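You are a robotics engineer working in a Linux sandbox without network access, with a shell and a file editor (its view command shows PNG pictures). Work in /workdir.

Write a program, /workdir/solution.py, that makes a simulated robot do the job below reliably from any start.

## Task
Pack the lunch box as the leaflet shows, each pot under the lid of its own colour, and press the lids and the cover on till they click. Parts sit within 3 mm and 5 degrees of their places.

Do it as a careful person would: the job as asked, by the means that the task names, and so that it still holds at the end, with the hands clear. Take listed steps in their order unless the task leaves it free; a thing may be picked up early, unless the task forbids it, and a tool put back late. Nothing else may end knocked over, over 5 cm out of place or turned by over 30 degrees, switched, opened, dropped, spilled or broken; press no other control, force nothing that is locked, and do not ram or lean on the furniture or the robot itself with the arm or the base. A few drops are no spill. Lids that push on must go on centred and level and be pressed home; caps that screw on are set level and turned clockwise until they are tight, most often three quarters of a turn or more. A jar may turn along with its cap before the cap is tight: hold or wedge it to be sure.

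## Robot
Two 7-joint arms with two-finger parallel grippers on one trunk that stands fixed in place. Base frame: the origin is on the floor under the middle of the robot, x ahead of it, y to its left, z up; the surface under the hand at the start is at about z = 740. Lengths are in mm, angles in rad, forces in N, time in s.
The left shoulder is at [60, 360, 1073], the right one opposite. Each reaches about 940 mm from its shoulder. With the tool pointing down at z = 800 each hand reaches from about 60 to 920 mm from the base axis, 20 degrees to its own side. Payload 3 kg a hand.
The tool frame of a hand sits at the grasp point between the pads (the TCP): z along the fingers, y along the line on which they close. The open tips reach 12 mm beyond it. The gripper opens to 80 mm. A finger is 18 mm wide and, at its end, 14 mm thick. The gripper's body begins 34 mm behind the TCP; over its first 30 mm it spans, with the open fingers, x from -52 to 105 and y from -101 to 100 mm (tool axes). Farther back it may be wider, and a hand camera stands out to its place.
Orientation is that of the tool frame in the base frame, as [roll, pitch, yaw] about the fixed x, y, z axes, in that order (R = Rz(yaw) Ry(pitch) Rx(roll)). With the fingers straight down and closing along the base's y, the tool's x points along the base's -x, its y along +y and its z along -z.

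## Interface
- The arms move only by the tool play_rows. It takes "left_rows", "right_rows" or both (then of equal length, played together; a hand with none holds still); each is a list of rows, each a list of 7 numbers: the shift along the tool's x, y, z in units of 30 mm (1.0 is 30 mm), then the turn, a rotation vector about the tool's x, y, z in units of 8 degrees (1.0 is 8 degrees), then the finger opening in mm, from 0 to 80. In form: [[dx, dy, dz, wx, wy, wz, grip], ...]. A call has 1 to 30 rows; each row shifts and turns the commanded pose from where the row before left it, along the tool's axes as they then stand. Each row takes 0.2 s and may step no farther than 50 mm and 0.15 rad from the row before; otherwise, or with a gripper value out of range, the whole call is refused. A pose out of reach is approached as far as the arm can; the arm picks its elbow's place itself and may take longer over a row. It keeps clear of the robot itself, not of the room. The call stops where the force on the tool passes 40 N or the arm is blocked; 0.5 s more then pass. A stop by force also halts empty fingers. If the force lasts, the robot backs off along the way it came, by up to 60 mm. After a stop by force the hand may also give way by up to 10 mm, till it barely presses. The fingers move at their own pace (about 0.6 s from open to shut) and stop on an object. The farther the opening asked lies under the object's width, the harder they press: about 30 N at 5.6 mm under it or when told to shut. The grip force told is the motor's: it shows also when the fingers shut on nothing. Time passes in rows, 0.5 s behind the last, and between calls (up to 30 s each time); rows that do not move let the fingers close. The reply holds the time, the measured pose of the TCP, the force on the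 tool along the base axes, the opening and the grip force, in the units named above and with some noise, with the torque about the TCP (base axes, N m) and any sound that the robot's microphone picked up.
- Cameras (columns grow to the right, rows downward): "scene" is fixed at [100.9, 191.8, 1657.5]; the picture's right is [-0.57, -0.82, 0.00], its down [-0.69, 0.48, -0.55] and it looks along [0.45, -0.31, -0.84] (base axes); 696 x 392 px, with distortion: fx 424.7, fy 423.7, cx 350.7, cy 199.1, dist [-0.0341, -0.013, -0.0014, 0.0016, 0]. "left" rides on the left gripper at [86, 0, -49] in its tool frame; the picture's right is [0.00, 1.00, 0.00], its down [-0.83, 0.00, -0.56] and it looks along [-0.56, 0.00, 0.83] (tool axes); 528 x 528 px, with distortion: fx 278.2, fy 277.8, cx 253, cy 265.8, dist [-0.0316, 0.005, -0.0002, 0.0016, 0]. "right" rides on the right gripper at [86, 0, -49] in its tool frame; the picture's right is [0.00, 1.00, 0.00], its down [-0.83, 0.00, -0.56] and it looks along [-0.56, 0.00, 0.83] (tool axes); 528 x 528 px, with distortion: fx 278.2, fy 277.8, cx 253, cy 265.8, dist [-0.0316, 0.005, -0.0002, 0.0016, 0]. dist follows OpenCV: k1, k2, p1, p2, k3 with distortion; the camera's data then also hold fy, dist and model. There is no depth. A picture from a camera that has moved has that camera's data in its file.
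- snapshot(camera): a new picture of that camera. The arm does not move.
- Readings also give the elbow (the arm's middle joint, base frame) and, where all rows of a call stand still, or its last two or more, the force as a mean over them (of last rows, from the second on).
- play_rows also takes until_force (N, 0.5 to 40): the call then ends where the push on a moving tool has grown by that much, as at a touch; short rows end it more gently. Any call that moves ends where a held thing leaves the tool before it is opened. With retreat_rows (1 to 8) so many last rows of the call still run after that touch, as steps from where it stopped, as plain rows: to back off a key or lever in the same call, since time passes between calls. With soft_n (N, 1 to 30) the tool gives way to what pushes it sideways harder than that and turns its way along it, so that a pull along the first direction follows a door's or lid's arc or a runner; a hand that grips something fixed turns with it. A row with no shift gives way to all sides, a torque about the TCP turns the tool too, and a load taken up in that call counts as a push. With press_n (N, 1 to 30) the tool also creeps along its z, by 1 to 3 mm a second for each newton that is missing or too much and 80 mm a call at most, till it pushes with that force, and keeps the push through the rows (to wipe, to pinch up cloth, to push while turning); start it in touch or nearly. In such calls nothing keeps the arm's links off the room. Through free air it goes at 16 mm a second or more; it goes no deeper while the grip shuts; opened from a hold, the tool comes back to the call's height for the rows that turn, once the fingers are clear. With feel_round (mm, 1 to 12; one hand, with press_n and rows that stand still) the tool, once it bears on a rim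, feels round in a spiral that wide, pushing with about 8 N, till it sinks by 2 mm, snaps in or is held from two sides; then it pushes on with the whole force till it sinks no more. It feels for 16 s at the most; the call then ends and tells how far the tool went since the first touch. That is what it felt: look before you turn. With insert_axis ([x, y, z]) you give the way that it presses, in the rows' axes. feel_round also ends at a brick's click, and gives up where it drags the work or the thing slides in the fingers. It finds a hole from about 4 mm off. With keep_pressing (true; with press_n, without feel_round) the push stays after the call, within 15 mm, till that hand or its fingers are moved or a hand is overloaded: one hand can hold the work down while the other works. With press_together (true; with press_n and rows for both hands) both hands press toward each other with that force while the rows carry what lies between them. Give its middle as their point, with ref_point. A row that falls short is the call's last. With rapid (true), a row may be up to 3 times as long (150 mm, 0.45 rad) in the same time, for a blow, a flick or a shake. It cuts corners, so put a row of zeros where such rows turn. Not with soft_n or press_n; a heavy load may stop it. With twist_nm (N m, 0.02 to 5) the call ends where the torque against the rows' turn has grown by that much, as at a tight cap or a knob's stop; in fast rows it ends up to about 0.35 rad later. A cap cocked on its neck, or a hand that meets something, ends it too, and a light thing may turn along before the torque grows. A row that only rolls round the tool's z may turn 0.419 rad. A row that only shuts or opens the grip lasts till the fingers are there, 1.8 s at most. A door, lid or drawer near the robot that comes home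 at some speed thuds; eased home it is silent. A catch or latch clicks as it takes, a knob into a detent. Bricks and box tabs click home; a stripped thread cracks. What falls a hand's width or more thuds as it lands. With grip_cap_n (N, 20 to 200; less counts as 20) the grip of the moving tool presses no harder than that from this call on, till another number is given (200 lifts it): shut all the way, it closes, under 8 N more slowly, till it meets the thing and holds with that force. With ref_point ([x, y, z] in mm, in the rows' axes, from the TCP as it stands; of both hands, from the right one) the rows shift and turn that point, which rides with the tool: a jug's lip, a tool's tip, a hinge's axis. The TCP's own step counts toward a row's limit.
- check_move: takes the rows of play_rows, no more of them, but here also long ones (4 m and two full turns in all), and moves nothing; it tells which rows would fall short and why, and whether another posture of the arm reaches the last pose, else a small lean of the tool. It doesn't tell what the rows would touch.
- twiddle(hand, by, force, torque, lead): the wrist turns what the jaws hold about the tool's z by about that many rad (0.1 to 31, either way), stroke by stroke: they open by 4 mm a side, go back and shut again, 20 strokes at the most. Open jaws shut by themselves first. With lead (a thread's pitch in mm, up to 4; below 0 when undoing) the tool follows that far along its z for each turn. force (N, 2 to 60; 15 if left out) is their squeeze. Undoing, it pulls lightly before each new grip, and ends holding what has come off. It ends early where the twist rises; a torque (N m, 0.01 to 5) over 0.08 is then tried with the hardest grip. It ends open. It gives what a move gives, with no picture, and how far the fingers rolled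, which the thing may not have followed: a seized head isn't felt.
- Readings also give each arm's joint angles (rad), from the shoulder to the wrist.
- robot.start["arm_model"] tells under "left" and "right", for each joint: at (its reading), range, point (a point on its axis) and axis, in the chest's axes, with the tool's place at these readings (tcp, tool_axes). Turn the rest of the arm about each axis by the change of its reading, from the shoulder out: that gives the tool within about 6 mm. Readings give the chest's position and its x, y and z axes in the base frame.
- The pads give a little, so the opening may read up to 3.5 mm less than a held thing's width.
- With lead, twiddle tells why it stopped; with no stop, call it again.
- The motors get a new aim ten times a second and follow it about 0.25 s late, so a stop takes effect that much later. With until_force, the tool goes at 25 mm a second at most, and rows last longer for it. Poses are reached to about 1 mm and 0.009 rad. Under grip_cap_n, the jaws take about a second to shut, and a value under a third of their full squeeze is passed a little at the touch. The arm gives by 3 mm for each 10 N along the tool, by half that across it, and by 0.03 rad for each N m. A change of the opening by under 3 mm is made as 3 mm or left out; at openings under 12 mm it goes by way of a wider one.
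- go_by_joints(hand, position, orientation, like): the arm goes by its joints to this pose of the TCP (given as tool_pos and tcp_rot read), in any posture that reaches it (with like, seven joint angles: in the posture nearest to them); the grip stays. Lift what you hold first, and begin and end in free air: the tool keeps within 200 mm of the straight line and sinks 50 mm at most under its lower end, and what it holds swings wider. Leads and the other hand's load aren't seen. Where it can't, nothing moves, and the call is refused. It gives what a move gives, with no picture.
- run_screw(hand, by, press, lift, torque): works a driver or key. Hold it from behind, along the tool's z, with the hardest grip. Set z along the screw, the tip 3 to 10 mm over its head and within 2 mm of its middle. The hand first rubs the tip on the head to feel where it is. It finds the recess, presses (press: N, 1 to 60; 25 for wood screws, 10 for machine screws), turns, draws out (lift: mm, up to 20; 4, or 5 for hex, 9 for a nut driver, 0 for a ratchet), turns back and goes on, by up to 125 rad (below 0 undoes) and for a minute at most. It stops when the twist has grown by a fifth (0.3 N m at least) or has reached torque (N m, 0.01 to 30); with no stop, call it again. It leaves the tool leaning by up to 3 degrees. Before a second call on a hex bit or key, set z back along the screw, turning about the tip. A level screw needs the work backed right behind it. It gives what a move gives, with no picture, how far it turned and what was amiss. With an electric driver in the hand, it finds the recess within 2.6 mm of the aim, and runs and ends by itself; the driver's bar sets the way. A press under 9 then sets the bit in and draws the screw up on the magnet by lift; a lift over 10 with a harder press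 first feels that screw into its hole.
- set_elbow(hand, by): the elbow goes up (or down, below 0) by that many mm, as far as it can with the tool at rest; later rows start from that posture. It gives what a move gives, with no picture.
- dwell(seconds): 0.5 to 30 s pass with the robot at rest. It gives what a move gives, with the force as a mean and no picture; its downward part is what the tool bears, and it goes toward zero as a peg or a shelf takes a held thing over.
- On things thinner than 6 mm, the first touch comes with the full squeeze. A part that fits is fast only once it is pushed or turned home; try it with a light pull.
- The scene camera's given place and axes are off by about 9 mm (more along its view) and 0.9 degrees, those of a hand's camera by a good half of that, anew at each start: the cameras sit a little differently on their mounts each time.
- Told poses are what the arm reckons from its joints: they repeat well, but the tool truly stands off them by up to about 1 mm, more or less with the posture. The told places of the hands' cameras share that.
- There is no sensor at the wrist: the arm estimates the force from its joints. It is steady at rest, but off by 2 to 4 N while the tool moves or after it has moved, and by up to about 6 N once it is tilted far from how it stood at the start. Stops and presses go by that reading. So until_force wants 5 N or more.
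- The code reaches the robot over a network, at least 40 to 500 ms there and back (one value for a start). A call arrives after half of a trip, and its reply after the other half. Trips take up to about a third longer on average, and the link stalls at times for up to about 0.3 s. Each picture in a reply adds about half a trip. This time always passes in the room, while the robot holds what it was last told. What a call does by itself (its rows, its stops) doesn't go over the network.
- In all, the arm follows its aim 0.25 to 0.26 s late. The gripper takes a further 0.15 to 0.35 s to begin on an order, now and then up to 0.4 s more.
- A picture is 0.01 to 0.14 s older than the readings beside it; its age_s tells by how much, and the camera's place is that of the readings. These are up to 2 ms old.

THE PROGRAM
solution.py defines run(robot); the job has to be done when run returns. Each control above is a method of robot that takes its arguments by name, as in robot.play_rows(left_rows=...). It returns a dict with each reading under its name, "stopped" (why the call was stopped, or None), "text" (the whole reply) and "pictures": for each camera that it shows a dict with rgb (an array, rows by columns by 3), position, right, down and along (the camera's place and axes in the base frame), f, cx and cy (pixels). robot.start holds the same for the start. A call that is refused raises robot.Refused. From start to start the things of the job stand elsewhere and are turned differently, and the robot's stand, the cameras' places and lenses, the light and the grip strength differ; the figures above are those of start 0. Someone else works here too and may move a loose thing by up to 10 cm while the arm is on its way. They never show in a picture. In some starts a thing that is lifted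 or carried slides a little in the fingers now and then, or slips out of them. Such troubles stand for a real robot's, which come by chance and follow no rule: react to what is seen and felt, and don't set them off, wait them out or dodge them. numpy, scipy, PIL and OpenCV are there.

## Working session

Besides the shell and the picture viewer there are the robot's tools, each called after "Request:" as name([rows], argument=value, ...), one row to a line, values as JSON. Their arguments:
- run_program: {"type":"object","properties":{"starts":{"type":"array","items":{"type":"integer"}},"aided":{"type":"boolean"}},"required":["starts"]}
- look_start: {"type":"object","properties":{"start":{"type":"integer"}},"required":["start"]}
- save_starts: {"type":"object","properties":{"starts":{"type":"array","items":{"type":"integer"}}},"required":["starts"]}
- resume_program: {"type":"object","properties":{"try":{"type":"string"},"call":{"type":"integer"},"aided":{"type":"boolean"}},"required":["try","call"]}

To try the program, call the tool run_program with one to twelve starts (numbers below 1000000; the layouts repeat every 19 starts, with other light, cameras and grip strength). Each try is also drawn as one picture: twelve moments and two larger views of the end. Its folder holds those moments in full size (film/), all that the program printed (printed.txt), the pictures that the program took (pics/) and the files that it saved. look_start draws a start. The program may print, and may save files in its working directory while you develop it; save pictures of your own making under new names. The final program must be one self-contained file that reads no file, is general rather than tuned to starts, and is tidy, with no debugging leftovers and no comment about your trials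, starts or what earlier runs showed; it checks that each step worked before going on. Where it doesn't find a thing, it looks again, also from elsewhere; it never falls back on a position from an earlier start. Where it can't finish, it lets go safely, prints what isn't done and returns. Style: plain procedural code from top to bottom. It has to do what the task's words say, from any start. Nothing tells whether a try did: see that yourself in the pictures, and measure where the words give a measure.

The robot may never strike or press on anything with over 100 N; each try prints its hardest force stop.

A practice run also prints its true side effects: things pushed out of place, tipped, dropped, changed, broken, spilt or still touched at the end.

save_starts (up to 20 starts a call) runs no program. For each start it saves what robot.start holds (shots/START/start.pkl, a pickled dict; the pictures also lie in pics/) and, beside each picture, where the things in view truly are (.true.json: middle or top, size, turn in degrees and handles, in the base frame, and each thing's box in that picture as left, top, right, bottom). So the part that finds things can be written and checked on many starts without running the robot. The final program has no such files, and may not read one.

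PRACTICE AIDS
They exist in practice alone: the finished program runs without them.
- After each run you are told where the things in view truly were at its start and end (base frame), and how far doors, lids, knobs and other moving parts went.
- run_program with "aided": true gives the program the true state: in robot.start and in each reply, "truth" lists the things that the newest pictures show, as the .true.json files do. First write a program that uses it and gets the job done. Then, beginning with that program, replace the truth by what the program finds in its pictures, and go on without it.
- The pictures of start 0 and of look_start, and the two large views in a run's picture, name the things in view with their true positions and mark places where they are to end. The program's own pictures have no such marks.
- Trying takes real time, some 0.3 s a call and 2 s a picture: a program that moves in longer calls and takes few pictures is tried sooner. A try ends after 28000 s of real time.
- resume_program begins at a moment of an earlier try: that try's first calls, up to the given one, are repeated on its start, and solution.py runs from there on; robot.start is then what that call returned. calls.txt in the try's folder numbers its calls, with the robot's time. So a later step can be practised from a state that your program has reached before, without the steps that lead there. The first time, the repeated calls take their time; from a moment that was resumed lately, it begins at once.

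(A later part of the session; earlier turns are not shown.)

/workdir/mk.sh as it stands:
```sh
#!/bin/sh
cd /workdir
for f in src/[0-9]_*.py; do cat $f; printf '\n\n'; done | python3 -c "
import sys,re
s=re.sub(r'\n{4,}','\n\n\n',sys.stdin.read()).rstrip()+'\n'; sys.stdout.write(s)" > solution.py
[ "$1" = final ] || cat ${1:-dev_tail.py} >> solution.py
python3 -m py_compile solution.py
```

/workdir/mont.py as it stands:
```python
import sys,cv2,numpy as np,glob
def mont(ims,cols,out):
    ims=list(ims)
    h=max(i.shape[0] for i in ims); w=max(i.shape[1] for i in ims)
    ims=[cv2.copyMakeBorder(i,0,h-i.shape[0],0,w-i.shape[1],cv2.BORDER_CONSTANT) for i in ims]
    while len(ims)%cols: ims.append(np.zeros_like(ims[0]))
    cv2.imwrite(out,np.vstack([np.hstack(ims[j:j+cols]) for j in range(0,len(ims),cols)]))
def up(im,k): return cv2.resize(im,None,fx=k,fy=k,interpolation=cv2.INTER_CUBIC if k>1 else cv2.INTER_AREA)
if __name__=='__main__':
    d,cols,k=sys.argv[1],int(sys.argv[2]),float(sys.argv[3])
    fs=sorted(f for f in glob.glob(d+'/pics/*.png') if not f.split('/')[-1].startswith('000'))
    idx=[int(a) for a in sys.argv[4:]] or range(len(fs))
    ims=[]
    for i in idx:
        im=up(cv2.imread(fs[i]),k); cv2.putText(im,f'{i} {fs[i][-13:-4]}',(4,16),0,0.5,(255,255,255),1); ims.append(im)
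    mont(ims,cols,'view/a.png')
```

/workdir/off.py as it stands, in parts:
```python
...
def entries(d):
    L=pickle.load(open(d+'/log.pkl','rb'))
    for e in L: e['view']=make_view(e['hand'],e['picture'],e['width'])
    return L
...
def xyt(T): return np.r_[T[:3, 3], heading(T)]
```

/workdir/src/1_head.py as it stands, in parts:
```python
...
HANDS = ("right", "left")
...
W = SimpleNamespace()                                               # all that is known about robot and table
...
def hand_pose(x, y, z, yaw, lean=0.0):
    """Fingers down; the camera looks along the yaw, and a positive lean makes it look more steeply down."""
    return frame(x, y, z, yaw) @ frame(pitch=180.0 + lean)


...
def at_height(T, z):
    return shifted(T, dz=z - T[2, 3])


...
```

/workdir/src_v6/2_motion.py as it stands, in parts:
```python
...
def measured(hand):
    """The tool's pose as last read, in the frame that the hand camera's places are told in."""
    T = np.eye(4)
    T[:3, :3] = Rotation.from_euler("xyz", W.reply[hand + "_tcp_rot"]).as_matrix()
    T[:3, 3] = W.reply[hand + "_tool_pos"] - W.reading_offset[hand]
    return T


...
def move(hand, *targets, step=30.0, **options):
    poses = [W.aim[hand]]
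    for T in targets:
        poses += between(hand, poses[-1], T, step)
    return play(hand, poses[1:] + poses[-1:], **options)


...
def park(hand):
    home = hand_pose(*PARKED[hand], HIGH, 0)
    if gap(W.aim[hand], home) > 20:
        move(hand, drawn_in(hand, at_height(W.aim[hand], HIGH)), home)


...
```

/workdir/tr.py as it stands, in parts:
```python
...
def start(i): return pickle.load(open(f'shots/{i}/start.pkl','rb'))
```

```bash
cd /workdir && grep -B14 -A14 -m1 'passed its' runs/027_start126/dev.txt | cut -c1-170; grep -E '^ *71[5-8]' runs/027_start126/calls.txt | cut -c1-400
```

```text
  [705] PIC 114 search>examine>circle
  [706] circle>travel>move r n=7 pos [ 436.9 -283.5 1020.3] F [ 0.9 -4.2  1. ] w 80.1 0.1
  [707] PIC 115 search>examine>circle
  [708] circle>travel>move r n=10 pos [ 444.4 -266.4 1023. ] F [  9.9 -37.9   8.8] w 76.5 0.1
  [709] PIC 116 search>examine>circle
  [710] circle>travel>move r n=20 pos [ 444.5 -265.8 1022.9] F [ 10.2 -38.8   8.9] w 76.5 0.0
  [711] PIC 117 search>examine>circle
  [712] circle>travel>move r n=24 pos [ 444.4 -265.8 1023. ] F [  9.9 -39.    9.4] w 76.5 0.1
  [713] PIC 118 search>examine>circle
  [714] circle>travel>move r n=30 pos [ 444.4 -265.7 1023. ] F [ 10.1 -39.    9.3] w 76.5 0.0
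  [715] PIC 119 search>examine>circle
FOUND spoon pics 111-119 [ 462. -128.  740.   30.] err [1.1 0.1 0. ] tilt 0/0  14s
TAKE spoon right pack cost 1 slant 0/0 w 12 [ 462. -128.  740.   30.] 
  [716] take_turn>park>move l n=29 pos [ 456.2 -120.2  915.4] F [-9.5 37.7 -9. ] w 80.1 0.1
  [717] approach>travel>move r n=9 pos [ 445.5 -260.3 1024.5] F [ 1.6 -2.6 -0.2] w 24.0 0.2 stops so far: 1, the hardest at 40 N stopped in row 2 (left hand): the force o
  [718] approach>rise>move r n=8 pos [ 445.3 -259.6 1074.4] F [-0.3 -1.1 -1.2] w 24.0 0.0 stops so far: 1, the hardest at 40 N
  [719] PIC 120 take>approach>approach
SPOT spoon True 0.98/66 change [ 0.1 -0.4  0.   0.1] err [ 1.4 -0.2  0. ] tilt 0/0
TAKE spoon right pack cost 3 slant 0/0 w 12 [ 462. -128.  740.   30.] 
  [720] take_turn>park>move l n=28 pos [ 452.2 -124.3  981. ] F [ -1.9   3.  -17.1] w 80.1 0.1 stops so far: 1, the hardest at 40 N
  [721] approach>travel>move r n=30 pos [ 451.4 -255.  1085.7] F [ 12.1 -14.4  18.3] w 24.0 0.2 stops so far: 1, the hardest at 40 N
  [722] approach>rise>move r n=8 pos [ 446.9 -248.4 1124.7] F [ 1.4 -1.9 -3.1] w 24.0 0.1 stops so far: 1, the hardest at 40 N
  [723] PIC 121 take>approach>approach
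SPOT spoon True 0.98/57 change [ 0.4 -0.1  0.  -0.2] err [ 1.8 -0.   0. ] tilt 0/0
TAKE spoon right pack cost 81 slant 0/0 w 12 [ 463. -128.  740.   29.] 
  [724] take_turn>park>move l n=26 pos [ 379.4  559.4 1010.2] F [ 0.1 -0.2  0.8] w 80.1 0.1 stops so far: 1, the hardest at 40 N
  [725] approach>travel>move r n=7 pos [ 459.9 -128.  1123.8] F [ 1.  -3.  -1.8] w 24.0 0.1 stops so far: 1, the hardest at 40 N
  [726] approach>travel>move r n=13 pos [ 460.5 -129.7  791.8] F [ 0.9 -1.5 -1.7] w 24.0 0.0 stops so far: 1, the hardest at 40 N
  [727] PIC 122 take>approach>approach
715 1320.2 s snapshot
716 1332.0 s play_rows
717 1333.2 s play_rows
718 1335.4 s play_rows
```

```bash
cd /workdir && grep -B42 -m1 '\[708\]' runs/027_start126/dev.txt | cut -c1-150; ls runs/027_start126 runs/027_start126/film
```

```text
  [669] PIC 106 search>examine>circle
  [670] circle>travel>move r n=13 pos [706.5  22.6 856.7] F [ 2.  -2.  -0.8] w 80.1 0.1
  [671] PIC 107 search>examine>circle
  [672] circle>travel>move r n=5 pos [683.9  61.7 857. ] F [ 0.5 -2.3  0.4] w 80.1 0.1
  [673] circle>travel>move r n=2 pos [684.1  61.7 847.3] F [ 0.4 -2.1  1.9] w 80.1 0.0
  [674] PIC 108 search>examine>circle
  [675] circle>travel>move r n=2 pos [684.2  61.4 857.2] F [ 0.7 -0.8 -0.9] w 80.1 0.0
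  [676] circle>travel>move r n=16 pos [706.2  22.2 856. ] F [ 0.9 -0.6 -1.2] w 80.1 0.0
  [677] PIC 109 search>examine>circle
FOUND spoon pics 101-109 [703.  21. 753.  41.] err [ 0.4 -0.4  0.5] tilt 21/21  14s
TAKE spoon left scoop cost 172 slant 21/0 w 14 [703.  21. 753.  41.] 
  [678] take_turn>park>move r n=30 pos [ 418.1 -530.2 1019.4] F [ 2.   0.4 -0.9] w 80.1 0.0
  [679] take_turn>park>move r n=4 pos [ 382.5 -600.  1019.1] F [ 1.4 -0.9 -2.5] w 80.1 0.0
  [680] approach>travel>move l n=23 pos [ 702.    19.9 1020.6] F [0.1 1.2 0.1] w 22.5 0.1
  [681] approach>travel>move l n=8 pos [701.8  19.9 819.5] F [-0.5  1.5  0.3] w 22.5 0.1
  [682] PIC 110 take>approach>approach
SPOT spoon True 0.94/149 change [-0.1  0.  -0.  -0. ] err [ 0.3 -0.4  0.5] tilt 21/21
  [683] take>line_up>move l n=3 pos [701.4  19.9 805.2] F [0.  1.6 0. ] w 22.5 0.0
  [684] deliver>take>line_up l n=4 pos [701.8  20.6 795. ] F [-0.8  2.   2.3] w 22.5 0.0
  [685] deliver>take>line_up l n=4 pos [702.2  19.1 795.3] F [ 0.   0.8 -0.6] w 22.5 0.1
  [686] deliver>take>lower l n=11 pos [701.9  18.6 765.2] F [1.4 1.5 0.3] w 22.5 0.0
  [687] take>shut_on>set_grip l n=3 pos [701.9  18.6 765.3] F [1.4 1.4 0.6] w 11.4 39.6
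  [688] deliver>rise>move l n=7 pos [701.6  19.2 788.7] F [-0.1  2.1 -0.1] w 11.4 40.6
  [689] set_aside>travel>move l n=3 pos [701.7  19.2 835.9] F [ 0.2  0.  -0.3] w 11.4 40.7
  [690] set_aside>travel>move l n=11 pos [ 456.1 -131.3  836.7] F [0.  0.3 0. ] w 11.4 40.1
  [691] set_aside>travel>move l n=4 pos [ 455.1 -130.8  772.9] F [-1.2  0.9  1.5] w 11.1 40.1
  [692] set_aside>line_up>move l n=2 pos [ 456.2 -131.   774.9] F [-0.9  1.2  0.7] w 11.1 40.2
  [693] deliver>set_aside>line_up l n=4 pos [ 455.8 -131.1  764.9] F [-1.1  0.8  0.2] w 11.1 39.9
  [694] deliver>set_aside>lower l n=6 pos [ 455.5 -131.5  756. ] F [0.3 0.8 1.7] w 11.1 39.6
  [695] set_aside>let_go>set_grip l n=3 pos [ 455.5 -131.5  756. ] F [0.3 0.7 1.8] w 18.3 0.1
  [696] let_go>rise>move l n=9 pos [ 455.6 -131.5  784.1] F [-0.1  0.8  0.3] w 18.3 0.0
  [697] circle>travel>move l n=7 pos [ 455.7 -130.7  922.1] F [0.9 1.3 2.1] w 80.1 0.0
  [698] PIC 111 search>search>circle
  [699] circle>travel>move l n=3 pos [ 455.8 -130.7  922.3] F [0.9 1.2 1.9] w 80.1 0.0
  [700] PIC 112 search>search>circle
  [701] circle>travel>move l n=3 pos [ 455.8 -130.7  922.2] F [0.9 1.3 1.9] w 80.1 0.1
  [702] PIC 113 search>search>circle
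  [703] take_turn>park>move l n=29 pos [ 455.8 -130.7  922.2] F [1.  1.1 2. ] w 80.1 0.0
  [704] circle>travel>move r n=17 pos [ 437.1 -283.1 1020.3] F [ 1.5 -4.   0.2] w 80.1 0.0
  [705] PIC 114 search>examine>circle
  [706] circle>travel>move r n=7 pos [ 436.9 -283.5 1020.3] F [ 0.9 -4.2  1. ] w 80.1 0.1
  [707] PIC 115 search>examine>circle
  [708] circle>travel>move r n=10 pos [ 444.4 -266.4 1023. ] F [  9.9 -37.9   8.8] w 76.5 0.1
runs/027_start126:
calls.txt
dev.txt
film
film.png
log.pkl
pics
printed.txt
solution.py
states.pkl

runs/027_start126/film:
00_0s.png
01_38s.png
02_92s.png
03_166s.png
04_261s.png
05_372s.png
06_575s.png
07_793s.png
08_978s.png
09_1152s.png
10_1420s.png
11_1578s.png
```

```bash
cd /workdir && python3 - <<'EOF'
import cv2
from mont import mont
ims=[cv2.imread('runs/027_start126/film/'+n) for n in ('07_793s.png','08_978s.png','09_1152s.png','10_1420s.png')]
print(ims[0].shape)
from off import *
L=entries('runs/027_start126')
ims=[cv2.resize(i,(800,int(800*i.shape[0]/i.shape[1]))) for i in ims]
mont(ims+[L[i]['view'].rgb[:,:,::-1].copy() for i in (114,116)],2,'view/a.png')
for i in (111,112,113,114,116): print(xyt(L[i]['tool']), xyt(L[i]['state']['aim']['left']))
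EOF
sed -n '690,726p' runs/027_start126/calls.txt | awk '{printf "%s:%s ", $1, $2}'
```

```text
(400, 640, 3)
[ 455.74 -131.19  922.07 -150.31] [ 455.74 -131.19  922.07 -150.31]
[ 455.89 -131.36  922.5  -150.31] [ 455.89 -131.36  922.5  -150.31]
[ 455.94 -131.45  922.4  -150.31] [ 455.94 -131.45  922.4  -150.31]
[ 437.36 -283.62 1020.22  -40.25] [ 455.97 -131.49  922.4  -150.31]
[ 444.56 -267.12 1022.92  -30.11] [ 455.97 -131.49  922.4  -150.31]
690:1293.0 691:1294.3 692:1295.3 693:1296.7 694:1298.4 695:1300.0 696:1302.3 697:1303.9 698:1304.0 699:1304.8 700:1304.8 701:1305.6 702:1305.7 703:1309.7 704:1314.9 705:1315.0 706:1315.8 707:1315.8 708:1317.4 709:1317.5 710:1318.3 711:1318.4 712:1319.2 713:1319.4 714:1320.2 715:1320.2 716:1332.0 717:1333.2 718:1335.4 719:1335.4 720:1336.7 721:1337.8 722:1340.0 723:1340.1 724:1346.2 725:1348.2 726:1351.3 
```

View /workdir/view/a.png

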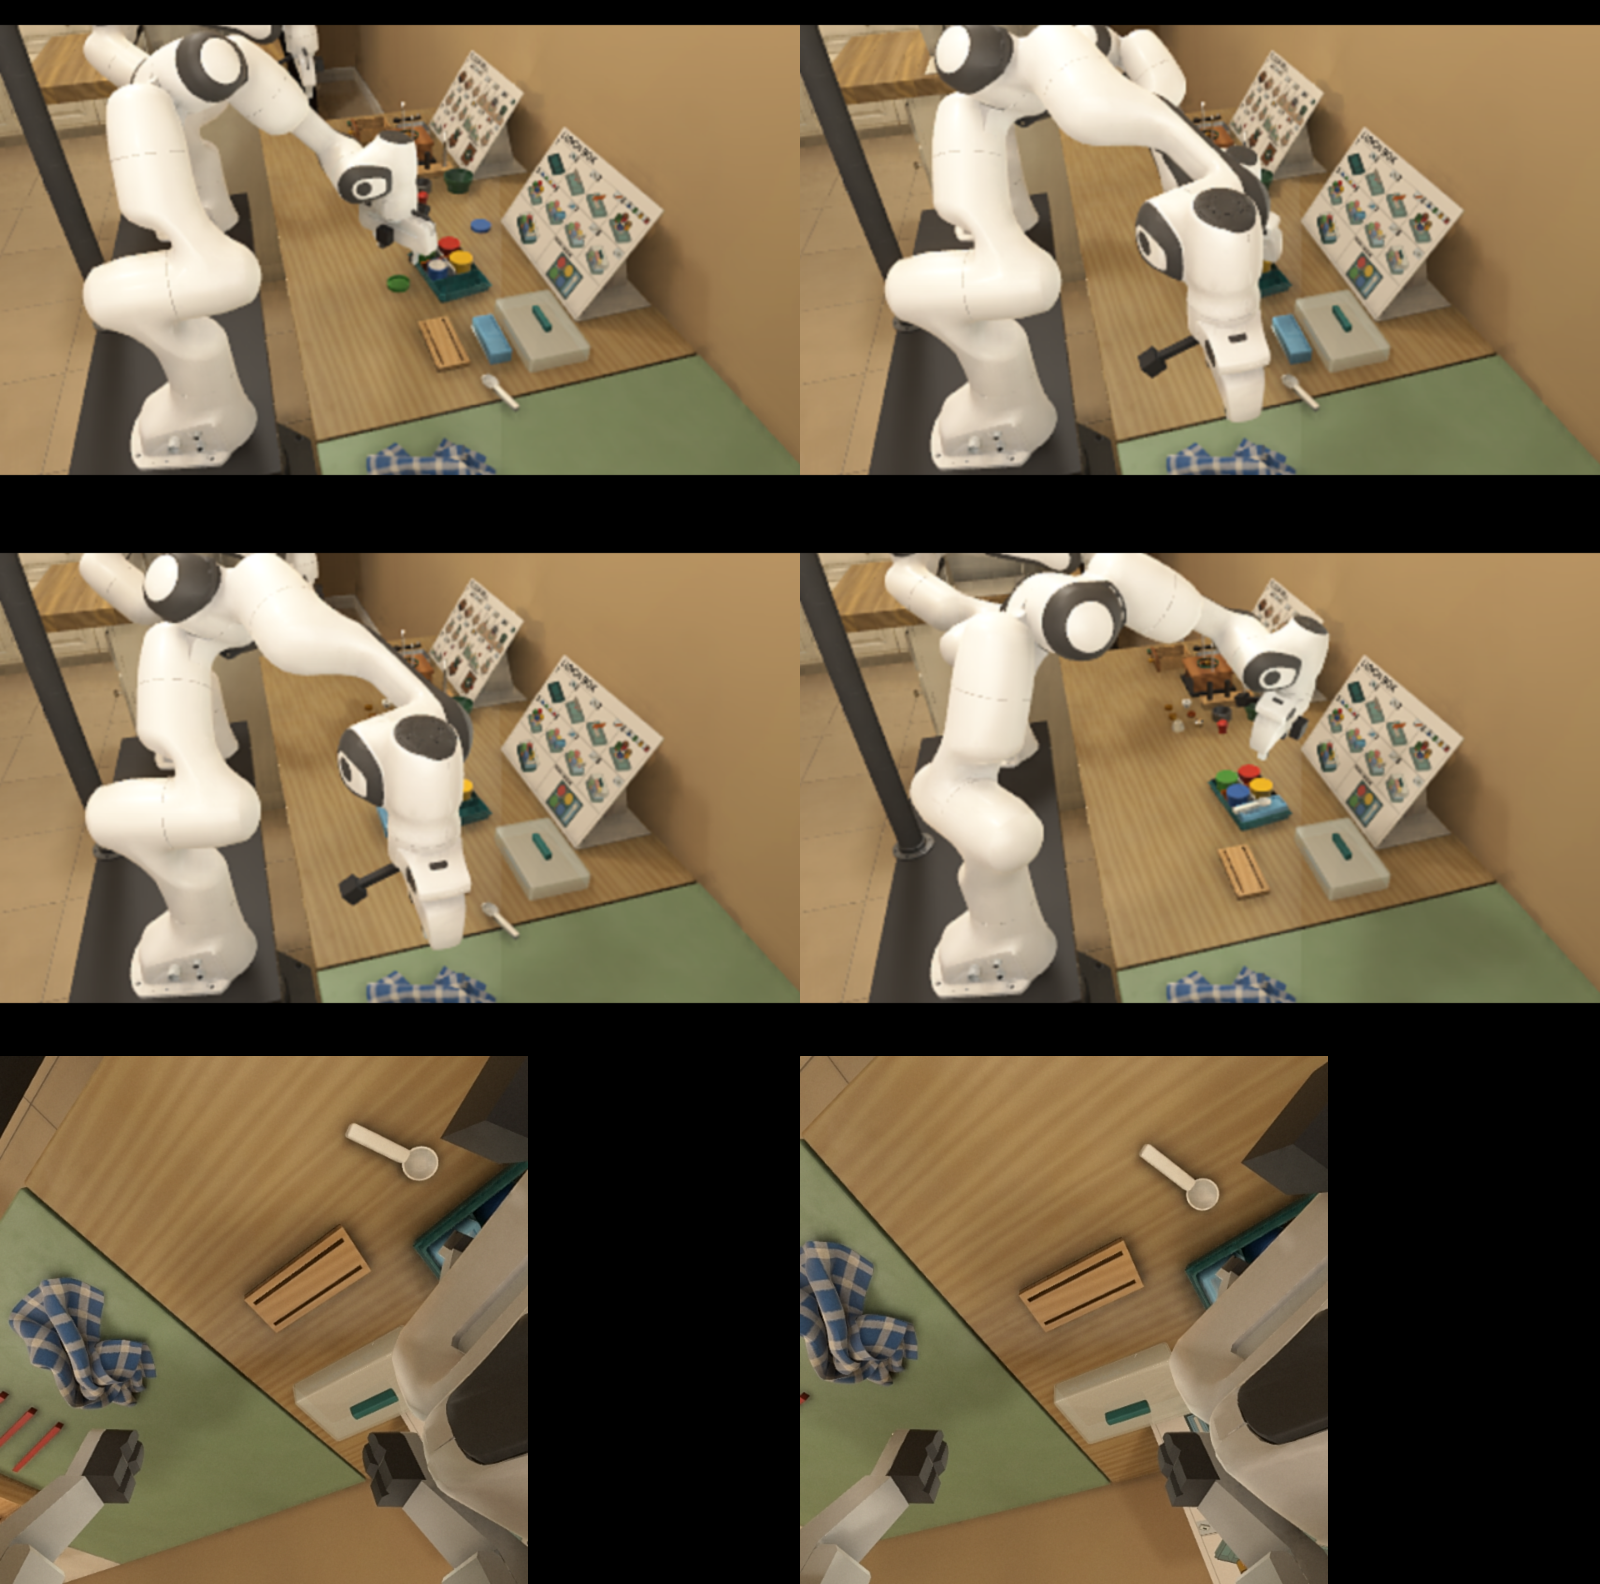

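```bash
cd /workdir && cat > /tmp/exp_tail.py <<'EOF'


def run(robot):
    W.robot, W.reply, W.hand, W.held, W.snapped = robot, robot.start, "right", None, False
    W.reading_offset = {hand: np.zeros(3) for hand in HANDS}
    W.aim = {hand: measured(hand) for hand in HANDS}
    W.grip = {hand: 80.0 for hand in HANDS}
    def say(tag):
        print(tag, W.reply['left_tool_pos'], W.reply['left_joint angles'] if 'left_joint angles' in W.reply else list(W.reply), W.reply['left_elbow'], W.reply['stopped'])
        print('   ', [l for l in W.reply['text'].split('\n') if not l.startswith(('left_', 'right_', 't:', 'chest'))])
    park('right')
    for yaw in (-150, -120, 30):
        move('left', hand_pose(702, 20, 1020, yaw)); say('a')
        move('left', hand_pose(702, 20, 850, yaw)); say('b')
        move('left', hand_pose(455.5, -131, 850, yaw)); say('c')
        move('left', hand_pose(455.5, -131, 960, yaw)); say('d')
        move('left', hand_pose(455.5, -131, 1020, yaw)); say('e')
        park('left'); say('f')
    print(robot.start['arm_model']['left'])
EOF
./mk.sh /tmp/exp_tail.py
```

```text
(no output)
```

Request:
run_program(starts=[126], aided=true)

```text
start 126: the program ran to its end; ended at 58 s after 19 calls; force stops 0; side effects: none; picture: runs/028_start126/film.png
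truly, at the start (base frame, mm): lunch box middle [614.0, -50.0, 753.0], turned -83.0 degrees; white divider middle [505.0, -277.0, 760.0], turned -90.0 degrees; orange divider middle [547.0, -277.0, 760.0], turned -90.0 degrees; red pot middle [446.0, 9.0, 761.0], turned -24.0 degrees; yellow pot middle [394.0, 94.0, 761.0], turned 56.0 degrees; green pot middle [453.0, -144.0, 761.0], turned -7.0 degrees; blue pot middle [555.0, 147.0, 761.0], turned 97.0 degrees; ice pack middle [623.0, -302.0, 757.0], turned -1.0 degrees; picnic spoon middle [589.0, -435.0, 746.0], turned 18.0 degrees; red lid middle [894.0, 192.0, 746.0], turned 5.0 degrees; yellow lid middle [756.0, -3.0, 746.0], turned 135.0 degrees; green lid middle [679.0, 135.0, 746.0], turned 6.0 degrees; blue lid middle [765.0, 121.0, 746.0], turned 100.0 degrees; lunch box cover middle [734.0, -304.0, 768.0], turned -90.0 degrees; slotted block middle [526.0, -277.0, 746.0], turned -90.0 degrees; grinding cone middle [530.0, 335.0, 753.0], turned -90.0 degrees
truly, at the end (base frame, mm): lunch box middle [614.0, -50.0, 753.0], turned -83.0 degrees; white divider middle [505.0, -277.0, 760.0], turned -90.0 degrees; orange divider middle [547.0, -277.0, 760.0], turned -90.0 degrees; red pot middle [446.0, 9.0, 761.0], turned -24.0 degrees; yellow pot middle [394.0, 94.0, 761.0], turned 56.0 degrees; green pot middle [453.0, -144.0, 761.0], turned -7.0 degrees; blue pot middle [555.0, 147.0, 761.0], turned 97.0 degrees; ice pack middle [623.0, -302.0, 757.0], turned -1.0 degrees; picnic spoon middle [589.0, -435.0, 746.0], turned 18.0 degrees; red lid middle [894.0, 192.0, 746.0], turned 5.0 degrees; yellow lid middle [756.0, -3.0, 746.0], turned 135.0 degrees; green lid middle [679.0, 135.0, 746.0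], turned 6.0 degrees; blue lid middle [765.0, 121.0, 746.0], turned 100.0 degrees; lunch box cover middle [734.0, -304.0, 768.0], turned -90.0 degrees; napkin middle [423.0, -599.0, 759.0], its own corners [[512.0, -559.0, 741.0], [508.0, -657.0, 744.0], [405.0, -692.0, 741.0], [366.0, -488.0, 743.0]], 25% lying open; thumb nut middle [530.0, 460.0, 746.0], turned -90.0 degrees
 [455.8, -131.7, 850.0] [0.592, 0.572, 0.316, 1.897, -0.262, 0.712, -1.03] [241.8, 205.8, 1296.0] None
    ["left joints allow a turn about the tool's z of: [2.967, -3.84]"]
d [456.2, -131.2, 960.4] [0.545, 0.391, 0.38, 1.866, -0.178, 0.918, -1.084] [207.9, 234.9, 1335.8] None
    ["left joints allow a turn about the tool's z of: [2.967, -3.316]"]
e [455.8, -130.7, 1019.9] [0.531, 0.316, 0.4, 1.81, -0.14, 1.045, -1.108] [190.9, 246.1, 1349.9] None
    ["left joints allow a turn about the tool's z of: [2.618, -3.316]"]
f [380.3, 559.9, 1019.5] [-0.349, -0.471, -0.211, 2.679, -0.113, 0.927, -0.466] [-12.9, 351.9, 1390.9] None
    ["left joints allow a turn about the tool's z of: [3.84, -3.491]"]
a [702.1, 19.5, 1019.6] [0.267, 0.639, 0.311, 1.304, -0.194, 1.229, 1.11] [295.9, 269.0, 1280.0] None
    ["left joints allow a turn about the tool's z of: [5.061, -1.047]"]
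b [702.6, 19.5, 850.4] [0.272, 0.838, 0.281, 1.417, -0.262, 0.925, 1.148] [331.0, 260.0, 1225.0] None
    ["left joints allow a turn about the tool's z of: [5.061, -1.396]"]
c [456.4, -131.9, 851.0] [0.553, 0.581, 0.358, 1.894, -0.297, 0.719, 1.607] [246.9, 209.9, 1295.3] None
    ["left joints allow a turn about the tool's z of: [5.76, -1.222]"]
d [456.5, -131.8, 960.9] [0.517, 0.396, 0.412, 1.862, -0.194, 0.923, 1.543] [210.0, 237.1, 1334.9] None
    ["left joints allow a turn about the tool's z of: [5.585, -0.524]"]
e [456.5, -131.4, 1020.4] [0.506, 0.321, 0.426, 1.806, -0.15, 1.047, 1.515] [192.8, 246.9, 1349.0] None
    ["left joints allow a turn about the tool's z of: [5.585, -0.524]"]
f [379.9, 559.4, 1019.9] [-0.101, -0.511, -0.456, 2.674, -0.267, 0.951, -0.347] [-32.9, 387.1, 1385.2] None
    ["left joints allow a turn about the tool's z of: [3.84, -3.491]"]
{'at': [0.08098, -0.4571, 0.09495, 2.56511, 0.04922, 1.03236, 0.14137], 'range': [[-2.86234, 2.86234], [-1.72788, 1.72788], [-2.86234, 2.86234], [0.10472, 3.03687], [-2.86234, 2.86234], [-0.57596, 3.12414], [-3.64774, 2.07694]], 'point': [[60.0, 360.0, 0.0], [60.0, 360.0, 0.0], [-79.0, 371.3, 283.5], [-6.2, 357.5, 319.8], [361.5, 301.2, 193.7], [361.5, 301.2, 193.7], [448.6, 288.8, 86.7]], 'axis': [[0.0, 0.0, -1.0], [0.0808, 0.9967, 0.0], [0.44, -0.0357, -0.8973], [0.1653, 0.9853, 0.0419], [-0.85, 0.1208, 0.5127], [0.1405, 0.9901, -0.0003], [0.0, 0.0003, 1.0]], 'slides': [False, False, False, False, False, False, False], 'tcp': [448.6, 288.7, -13.3], 'tool_axes': [[-1.0, -0.0004, 0.0], [-0.0004, 1.0, -0.0003], [0.0, -0.0003, -1.0]]}
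```

```bash
cd /workdir && cat runs/028_start126/printed.txt | cut -c1-700
```

```text
a [701.7, 19.5, 1019.6] [0.291, 0.634, 0.274, 1.307, -0.169, 1.225, -2.044] [294.1, 266.1, 1281.2] None
    ["left joints allow a turn about the tool's z of: [1.745, -4.363]"]
b [701.4, 19.6, 850.1] [0.297, 0.829, 0.248, 1.424, -0.229, 0.916, -2.009] [329.0, 257.1, 1227.0] None
    ["left joints allow a turn about the tool's z of: [1.92, -4.538]"]
c [455.1, -131.4, 850.1] [0.595, 0.571, 0.314, 1.902, -0.26, 0.707, -1.56] [242.0, 206.1, 1297.0] None
    ["left joints allow a turn about the tool's z of: [2.443, -4.363]"]
d [454.8, -131.1, 960.1] [0.545, 0.386, 0.38, 1.873, -0.178, 0.913, -1.613] [206.8, 235.1, 1337.0] None
    ["left joints allow a turn about the tool's z of: [2.443, -3.84]"]
e [455.3, -131.2, 1019.7] [0.529, 0.314, 0.401, 1.813, -0.14, 1.04, -1.637] [191.1, 246.0, 1350.0] None
    ["left joints allow a turn about the tool's z of: [2.094, -3.84]"]
f [380.7, 559.9, 1019.9] [-0.375, -0.468, -0.182, 2.679, -0.103, 0.923, -0.48] [-11.2, 348.0, 1392.0] None
    ["left joints allow a turn about the tool's z of: [3.84, -3.491]"]
a [702.5, 19.5, 1019.8] [0.302, 0.632, 0.26, 1.306, -0.162, 1.225, -1.522] [293.9, 264.9, 1280.8] None
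    ["left joints allow a turn about the tool's z of: [2.269, -3.84]"]
b [702.3, 19.6, 850.5] [0.309, 0.829, 0.232, 1.421, -0.216, 0.916, -1.491] [327.9, 254.1, 1226.9] None
    ["left joints allow a turn about the tool's z of: [2.443, -4.014]"]
c [455.8, -131.7, 850.0] [0.592, 0.572, 0.316, 1.897, -0.262, 0.712, -1.03] [241.8, 205.8, 1296.0] None
    ["left joints allow a turn about the tool's z of: [2.967, -3.84]"]
d [456.2, -131.2, 960.4] [0.545, 0.391, 0.38, 1.866, -0.178, 0.918, -1.084] [207.9, 234.9, 1335.8] None
    ["left joints allow a turn about the tool's z of: [2.967, -3.316]"]
e [455.8, -130.7, 1019.9] [0.531, 0.316, 0.4, 1.81, -0.14, 1.045, -1.108] [190.9, 246.1, 1349.9] None
    ["left joints allow a turn about the tool's z of: [2.618, -3.316]"]
f [380.3, 559.9, 1019.5] [-0.349, -0.471, -0.211, 2.679, -0.113, 0.927, -0.466] [-12.9, 351.9, 1390.9] None
    ["left joints allow a turn about the tool's z of: [3.84, -3.491]"]
a [702.1, 19.5, 1019.6] [0.267, 0.639, 0.311, 1.304, -0.194, 1.229, 1.11] [295.9, 269.0, 1280.0] None
    ["left joints allow a turn about the tool's z of: [5.061, -1.047]"]
b [702.6, 19.5, 850.4] [0.272, 0.838, 0.281, 1.417, -0.262, 0.925, 1.148] [331.0, 260.0, 1225.0] None
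    ["left joints allow a turn about the tool's z of: [5.061, -1.396]"]
c [456.4, -131.9, 851.0] [0.553, 0.581, 0.358, 1.894, -0.297, 0.719, 1.607] [246.9, 209.9, 1295.3] None
    ["left joints allow a turn about the tool's z of: [5.76, -1.222]"]
d [456.5, -131.8, 960.9] [0.517, 0.396, 0.412, 1.862, -0.194, 0.923, 1.543] [210.0, 237.1, 1334.9] None
    ["left joints allow a turn about the tool's z of: [5.585, -0.524]"]
e [456.5, -131.4, 1020.4] [0.506, 0.321, 0.426, 1.806, -0.15, 1.047, 1.515] [192.8, 246.9, 1349.0] None
    ["left joints allow a turn about the tool's z of: [5.585, -0.524]"]
f [379.9, 559.4, 1019.9] [-0.101, -0.511, -0.456, 2.674, -0.267, 0.951, -0.347] [-32.9, 387.1, 1385.2] None
    ["left joints allow a turn about the tool's z of: [3.84, -3.491]"]
{'at': [0.08098, -0.4571, 0.09495, 2.56511, 0.04922, 1.03236, 0.14137], 'range': [[-2.86234, 2.86234], [-1.72788, 1.72788], [-2.86234, 2.86234], [0.10472, 3.03687], [-2.86234, 2.86234], [-0.57596, 3.12414], [-3.64774, 2.07694]], 'point': [[60.0, 360.0, 0.0], [60.0, 360.0, 0.0], [-79.0, 371.3, 283.5], [-6.2, 357.5, 319.8], [361.5, 301.2, 193.7], [361.5, 301.2, 193.7], [448.6, 288.8, 86.7]], 'axis': [[0.0, 0.0, -1.0], [0.0808, 0.9967, 0.0], [0.44, -0.0357, -0.8973], [0.1653, 0.9853, 0.0419], [-0.85, 0.1208, 0.5127], [0.1405, 0.9901, -0.0003], [0.0, 0.0003, 1.0]], 'slides': [False, False, False, False, False, False, False], 'tcp': [448.6, 288.7, -13.3], 'tool_axes': [[-1.0, -0.0004, 0.0], [-0.0
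```

```bash
cd /workdir && cat > /tmp/exp_tail.py <<'EOF'


def run(robot):
    W.robot, W.reply, W.hand, W.held, W.snapped = robot, robot.start, "right", None, False
    W.reading_offset = {hand: np.zeros(3) for hand in HANDS}
    W.aim = {hand: measured(hand) for hand in HANDS}
    W.grip = {hand: 80.0 for hand in HANDS}
    def say(tag):
        print(tag, W.reply['left_tool_pos'], W.reply['left_joint angles'], W.reply['left_elbow'], W.reply['stopped'], 'R', W.reply['right_joint angles'], W.reply['right_elbow'])
        print('   ', [l for l in W.reply['text'].split('\n') if not l.startswith(('left_', 'right_', 't:', 'chest', 'truth'))])
    say('start')
    move('left', at_height(W.aim['left'], 960)); say('up')
    move('left', at_height(W.aim['left'], 1020)); say('up2')
    park('left'); say('park')
EOF
./mk.sh /tmp/exp_tail.py
```

```text
(no output)
```

Request:
resume_program(try="027_start126", call=696)

```text
start 126: the program ran to its end; ended at 1305 s after 3 calls; force stops 0; side effects: none; picture: runs/029_start126/film.png
truly, at the start (base frame, mm): lunch box middle [614.0, -50.0, 753.0], turned -83.0 degrees; white divider middle [505.0, -277.0, 760.0], turned -90.0 degrees; orange divider middle [547.0, -277.0, 760.0], turned -90.0 degrees; red pot middle [446.0, 9.0, 761.0], turned -24.0 degrees; yellow pot middle [394.0, 94.0, 761.0], turned 56.0 degrees; green pot middle [453.0, -144.0, 761.0], turned -7.0 degrees; blue pot middle [555.0, 147.0, 761.0], turned 97.0 degrees; ice pack middle [623.0, -302.0, 757.0], turned -1.0 degrees; picnic spoon middle [589.0, -435.0, 746.0], turned 18.0 degrees; red lid middle [894.0, 192.0, 746.0], turned 5.0 degrees; yellow lid middle [756.0, -3.0, 746.0], turned 135.0 degrees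; green lid middle [679.0, 135.0, 746.0], turned 6.0 degrees; blue lid middle [765.0, 121.0, 746.0], turned 100.0 degrees; lunch box cover middle [734.0, -304.0, 768.0], turned -90.0 degrees; slotted block middle [526.0, -277.0, 746.0], turned -90.0 degrees; grinding cone middle [530.0, 335.0, 753.0], turned -90.0 degrees
truly, at the end (base frame, mm): lunch box middle [615.0, -50.0, 753.0], turned -83.0 degrees; red pot middle [637.0, 12.0, 765.0], turned -59.0 degrees; yellow pot middle [646.0, -51.0, 765.0], turned 3.0 degrees; blue pot middle [585.0, -60.0, 765.0], turned 60.0 degrees; ice pack middle [624.0, -115.0, 761.0], turned 96.0 degrees; picnic spoon middle [461.0, -128.0, 746.0], turned -61.0 degrees; red lid middle [637.0, 12.0, 783.0], turned 26.0 degrees; yellow lid middle [646.0, -51.0, 783.0], turned 151.0 degrees; green lid middle [577.0, 5.0, 783.0], turned 99.0 degrees; blue lid middle [585.0, -60.0, 783.0], turned 34.0 degrees; lunch box cover middle [734.0, -304.0, 768.0], turned -90.0 degrees; slotted block middle [526.0, -277.0, 746.0], turned -90.0 degrees; napkin middle [423.0, -599.0, 759.0], its own corners [[512.0, -559.0, 741.0], [508.0, -657.0, 744.0], [405.0, -692.0, 741.0], [366.0, -488.0, 743.0]], 25% lying open; red slat middle [360.0, -920.0, 746.0], turned -92.0 degrees; red slat middle [420.0, -920.0, 746.0], turned -89.0 degrees; red slat middle [480.0, -920.0, 746.0], turned -86.0 degrees
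start [455.6, -131.4, 784.1] [0.11, 1.045, 0.976, 1.798, -1.358, 1.112, -0.897] [347.0, 260.1, 1191.9] None R [-1.976, -1.1, 1.169, 2.519, 0.977, 1.41, -1.401] [235.1, -145.1, 1245.1]
    ["left joints allow a turn about the tool's z of: [2.618, -2.967]"]
up [454.8, -130.6, 921.5] [-0.026, 0.855, 1.194, 1.843, -1.171, 1.253, -1.007] [320.1, 290.3, 1256.7] None R [-1.977, -1.1, 1.169, 2.519, 0.977, 1.41, -1.401] [235.1, -145.1, 1245.1]
    ['left hand out of reach, approached as far as the arm can: row 5 (row 5: the arm would meet the other arm; short by 10.0 mm and 0.0 rad)', "left joints allow a turn about the tool's z of: [2.618, 0.0]"]
up2 [454.8, -130.8, 921.3] [-0.024, 0.855, 1.194, 1.841, -1.171, 1.253, -1.007] [320.1, 290.3, 1256.7] None R [-1.976, -1.1, 1.169, 2.519, 0.977, 1.41, -1.401] [235.1, -145.1, 1245.1]
    ['left hand out of reach, approached as far as the arm can: row 1 (row 1: the arm would meet the other arm; short by 25.0 mm and 0.0 rad)', "left joints allow a turn about the tool's z of: [2.618, 0.0]"]
park [454.8, -130.8, 921.3] [-0.024, 0.855, 1.194, 1.841, -1.171, 1.253, -1.007] [320.1, 290.3, 1256.7] None R [-1.976, -1.1, 1.169, 2.519, 0.977, 1.41, -1.401] [235.1, -145.1, 1245.1]
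    ['left hand out of reach, approached as far as the arm can: row 1 (row 1: the arm would meet the other arm; short by 25.0 mm and 0.0 rad)', "left joints allow a turn about the tool's z of: [2.618, 0.0]"]
```

```bash
cd /workdir; ls runs | tail -3; cat runs/029*/printed.txt | cut -c1-900
```

```text
027_start131
028_start126
029_start126
start [455.6, -131.4, 784.1] [0.11, 1.045, 0.976, 1.798, -1.358, 1.112, -0.897] [347.0, 260.1, 1191.9] None R [-1.976, -1.1, 1.169, 2.519, 0.977, 1.41, -1.401] [235.1, -145.1, 1245.1]
    ["left joints allow a turn about the tool's z of: [2.618, -2.967]"]
up [454.8, -130.6, 921.5] [-0.026, 0.855, 1.194, 1.843, -1.171, 1.253, -1.007] [320.1, 290.3, 1256.7] None R [-1.977, -1.1, 1.169, 2.519, 0.977, 1.41, -1.401] [235.1, -145.1, 1245.1]
    ['left hand out of reach, approached as far as the arm can: row 5 (row 5: the arm would meet the other arm; short by 10.0 mm and 0.0 rad)', "left joints allow a turn about the tool's z of: [2.618, 0.0]"]
up2 [454.8, -130.8, 921.3] [-0.024, 0.855, 1.194, 1.841, -1.171, 1.253, -1.007] [320.1, 290.3, 1256.7] None R [-1.976, -1.1, 1.169, 2.519, 0.977, 1.41, -1.401] [235.1, -145.1, 1245.1]
    ['left hand out of reach, approached as far as the arm can: row 1 (row 1: the arm would meet the other arm; short by 25.0 mm and 0.0 rad)', "left joints allow a turn about the tool's z of: [2.618, 0.0]"]
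park [454.8, -130.8, 921.3] [-0.024, 0.855, 1.194, 1.841, -1.171, 1.253, -1.007] [320.1, 290.3, 1256.7] None R [-1.976, -1.1, 1.169, 2.519, 0.977, 1.41, -1.401] [235.1, -145.1, 1245.1]
    ['left hand out of reach, approached as far as the arm can: row 1 (row 1: the arm would meet the other arm; short by 25.0 mm and 0.0 rad)', "left joints allow a turn about the tool's z of: [2.618, 0.0]"]
```

```bash
cd /workdir && ls && wc -l src/* && cat mk.sh cfg.sh sum.sh rep.sh
```

```text
__pycache__
ba.py
cfg.sh
col.py
dev_survey.py
dev_tail.py
e1.py
exp.sh
exp_head.py
geo.py
ik.py
lib0.py
lint.py
m1.py
m2.py
m3.py
m4.py
m8.npy
mk.sh
ml.py
mont.py
off.py
pics
rep.sh
runs
sh.py
sh2.py
shots
solution.py
src
src_v1
src_v2
src_v3
src_v4
src_v5
src_v6
start0
sum.sh
t1.py
t10.py
t11.py
t12.py
t13.py
t14.py
t15.py
t16.py
t17.py
t18.py
t19.py
t2.py
t20.py
t21.py
t22.py
t23.py
t24.py
t25.py
t26.py
t27.py
t28.py
t29.py
t3.py
t30.py
t31.py
t32.py
t33.py
t34.py
t35.py
t36.py
t37.py
t38.py
t39.py
t4.py
t40.py
t41.py
t42.py
t43.py
t44.py
t45.py
t46.py
t47.py
t48.py
t49.py
t5.py
t50.py
t51.py
t52.py
t6.py
t7.py
t8.py
t9.py
tr.py
view
  248 src/1_head.py
  141 src/2_motion.py
  437 src/3_vision.py
  139 src/4_room.py
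   98 src/5_looking.py
  215 src/6_planning.py
  389 src/7_handling.py
 1667 total
#!/bin/sh
cd /workdir
for f in src/[0-9]_*.py; do cat $f; printf '\n\n'; done | python3 -c "
import sys,re
s=re.sub(r'\n{4,}','\n\n\n',sys.stdin.read()).rstrip()+'\n'; sys.stdout.write(s)" > solution.py
[ "$1" = final ] || cat ${1:-dev_tail.py} >> solution.py
python3 -m py_compile solution.py
#!/bin/sh
# ./cfg.sh "python lines"
cd /workdir; (cat dev_tail.py; echo "$1") > /tmp/tail.py; ./mk.sh /tmp/tail.py
#!/bin/sh
for d in runs/$1_*; do echo "== $d"; ./rep.sh $d | grep -E 'SLIP|DROP|FOUND|TROUBLE|HANDED|drag|ferry|scoop|False|Traceback' | cut -c1-100; grep FINAL $d/dev.txt; grep INSERTED $d/dev.txt | awk '$(NF-1)>14' ; done
#!/bin/sh
# compact report of a run
grep -vE '^  \[' $1/dev.txt | tr -s ' ' | sed 's/ err None//; s/change //; s/\[ /[/g; s/ \]/]/g; s/\. / /g; s/\.\]/]/g' | cut -c1-130
```

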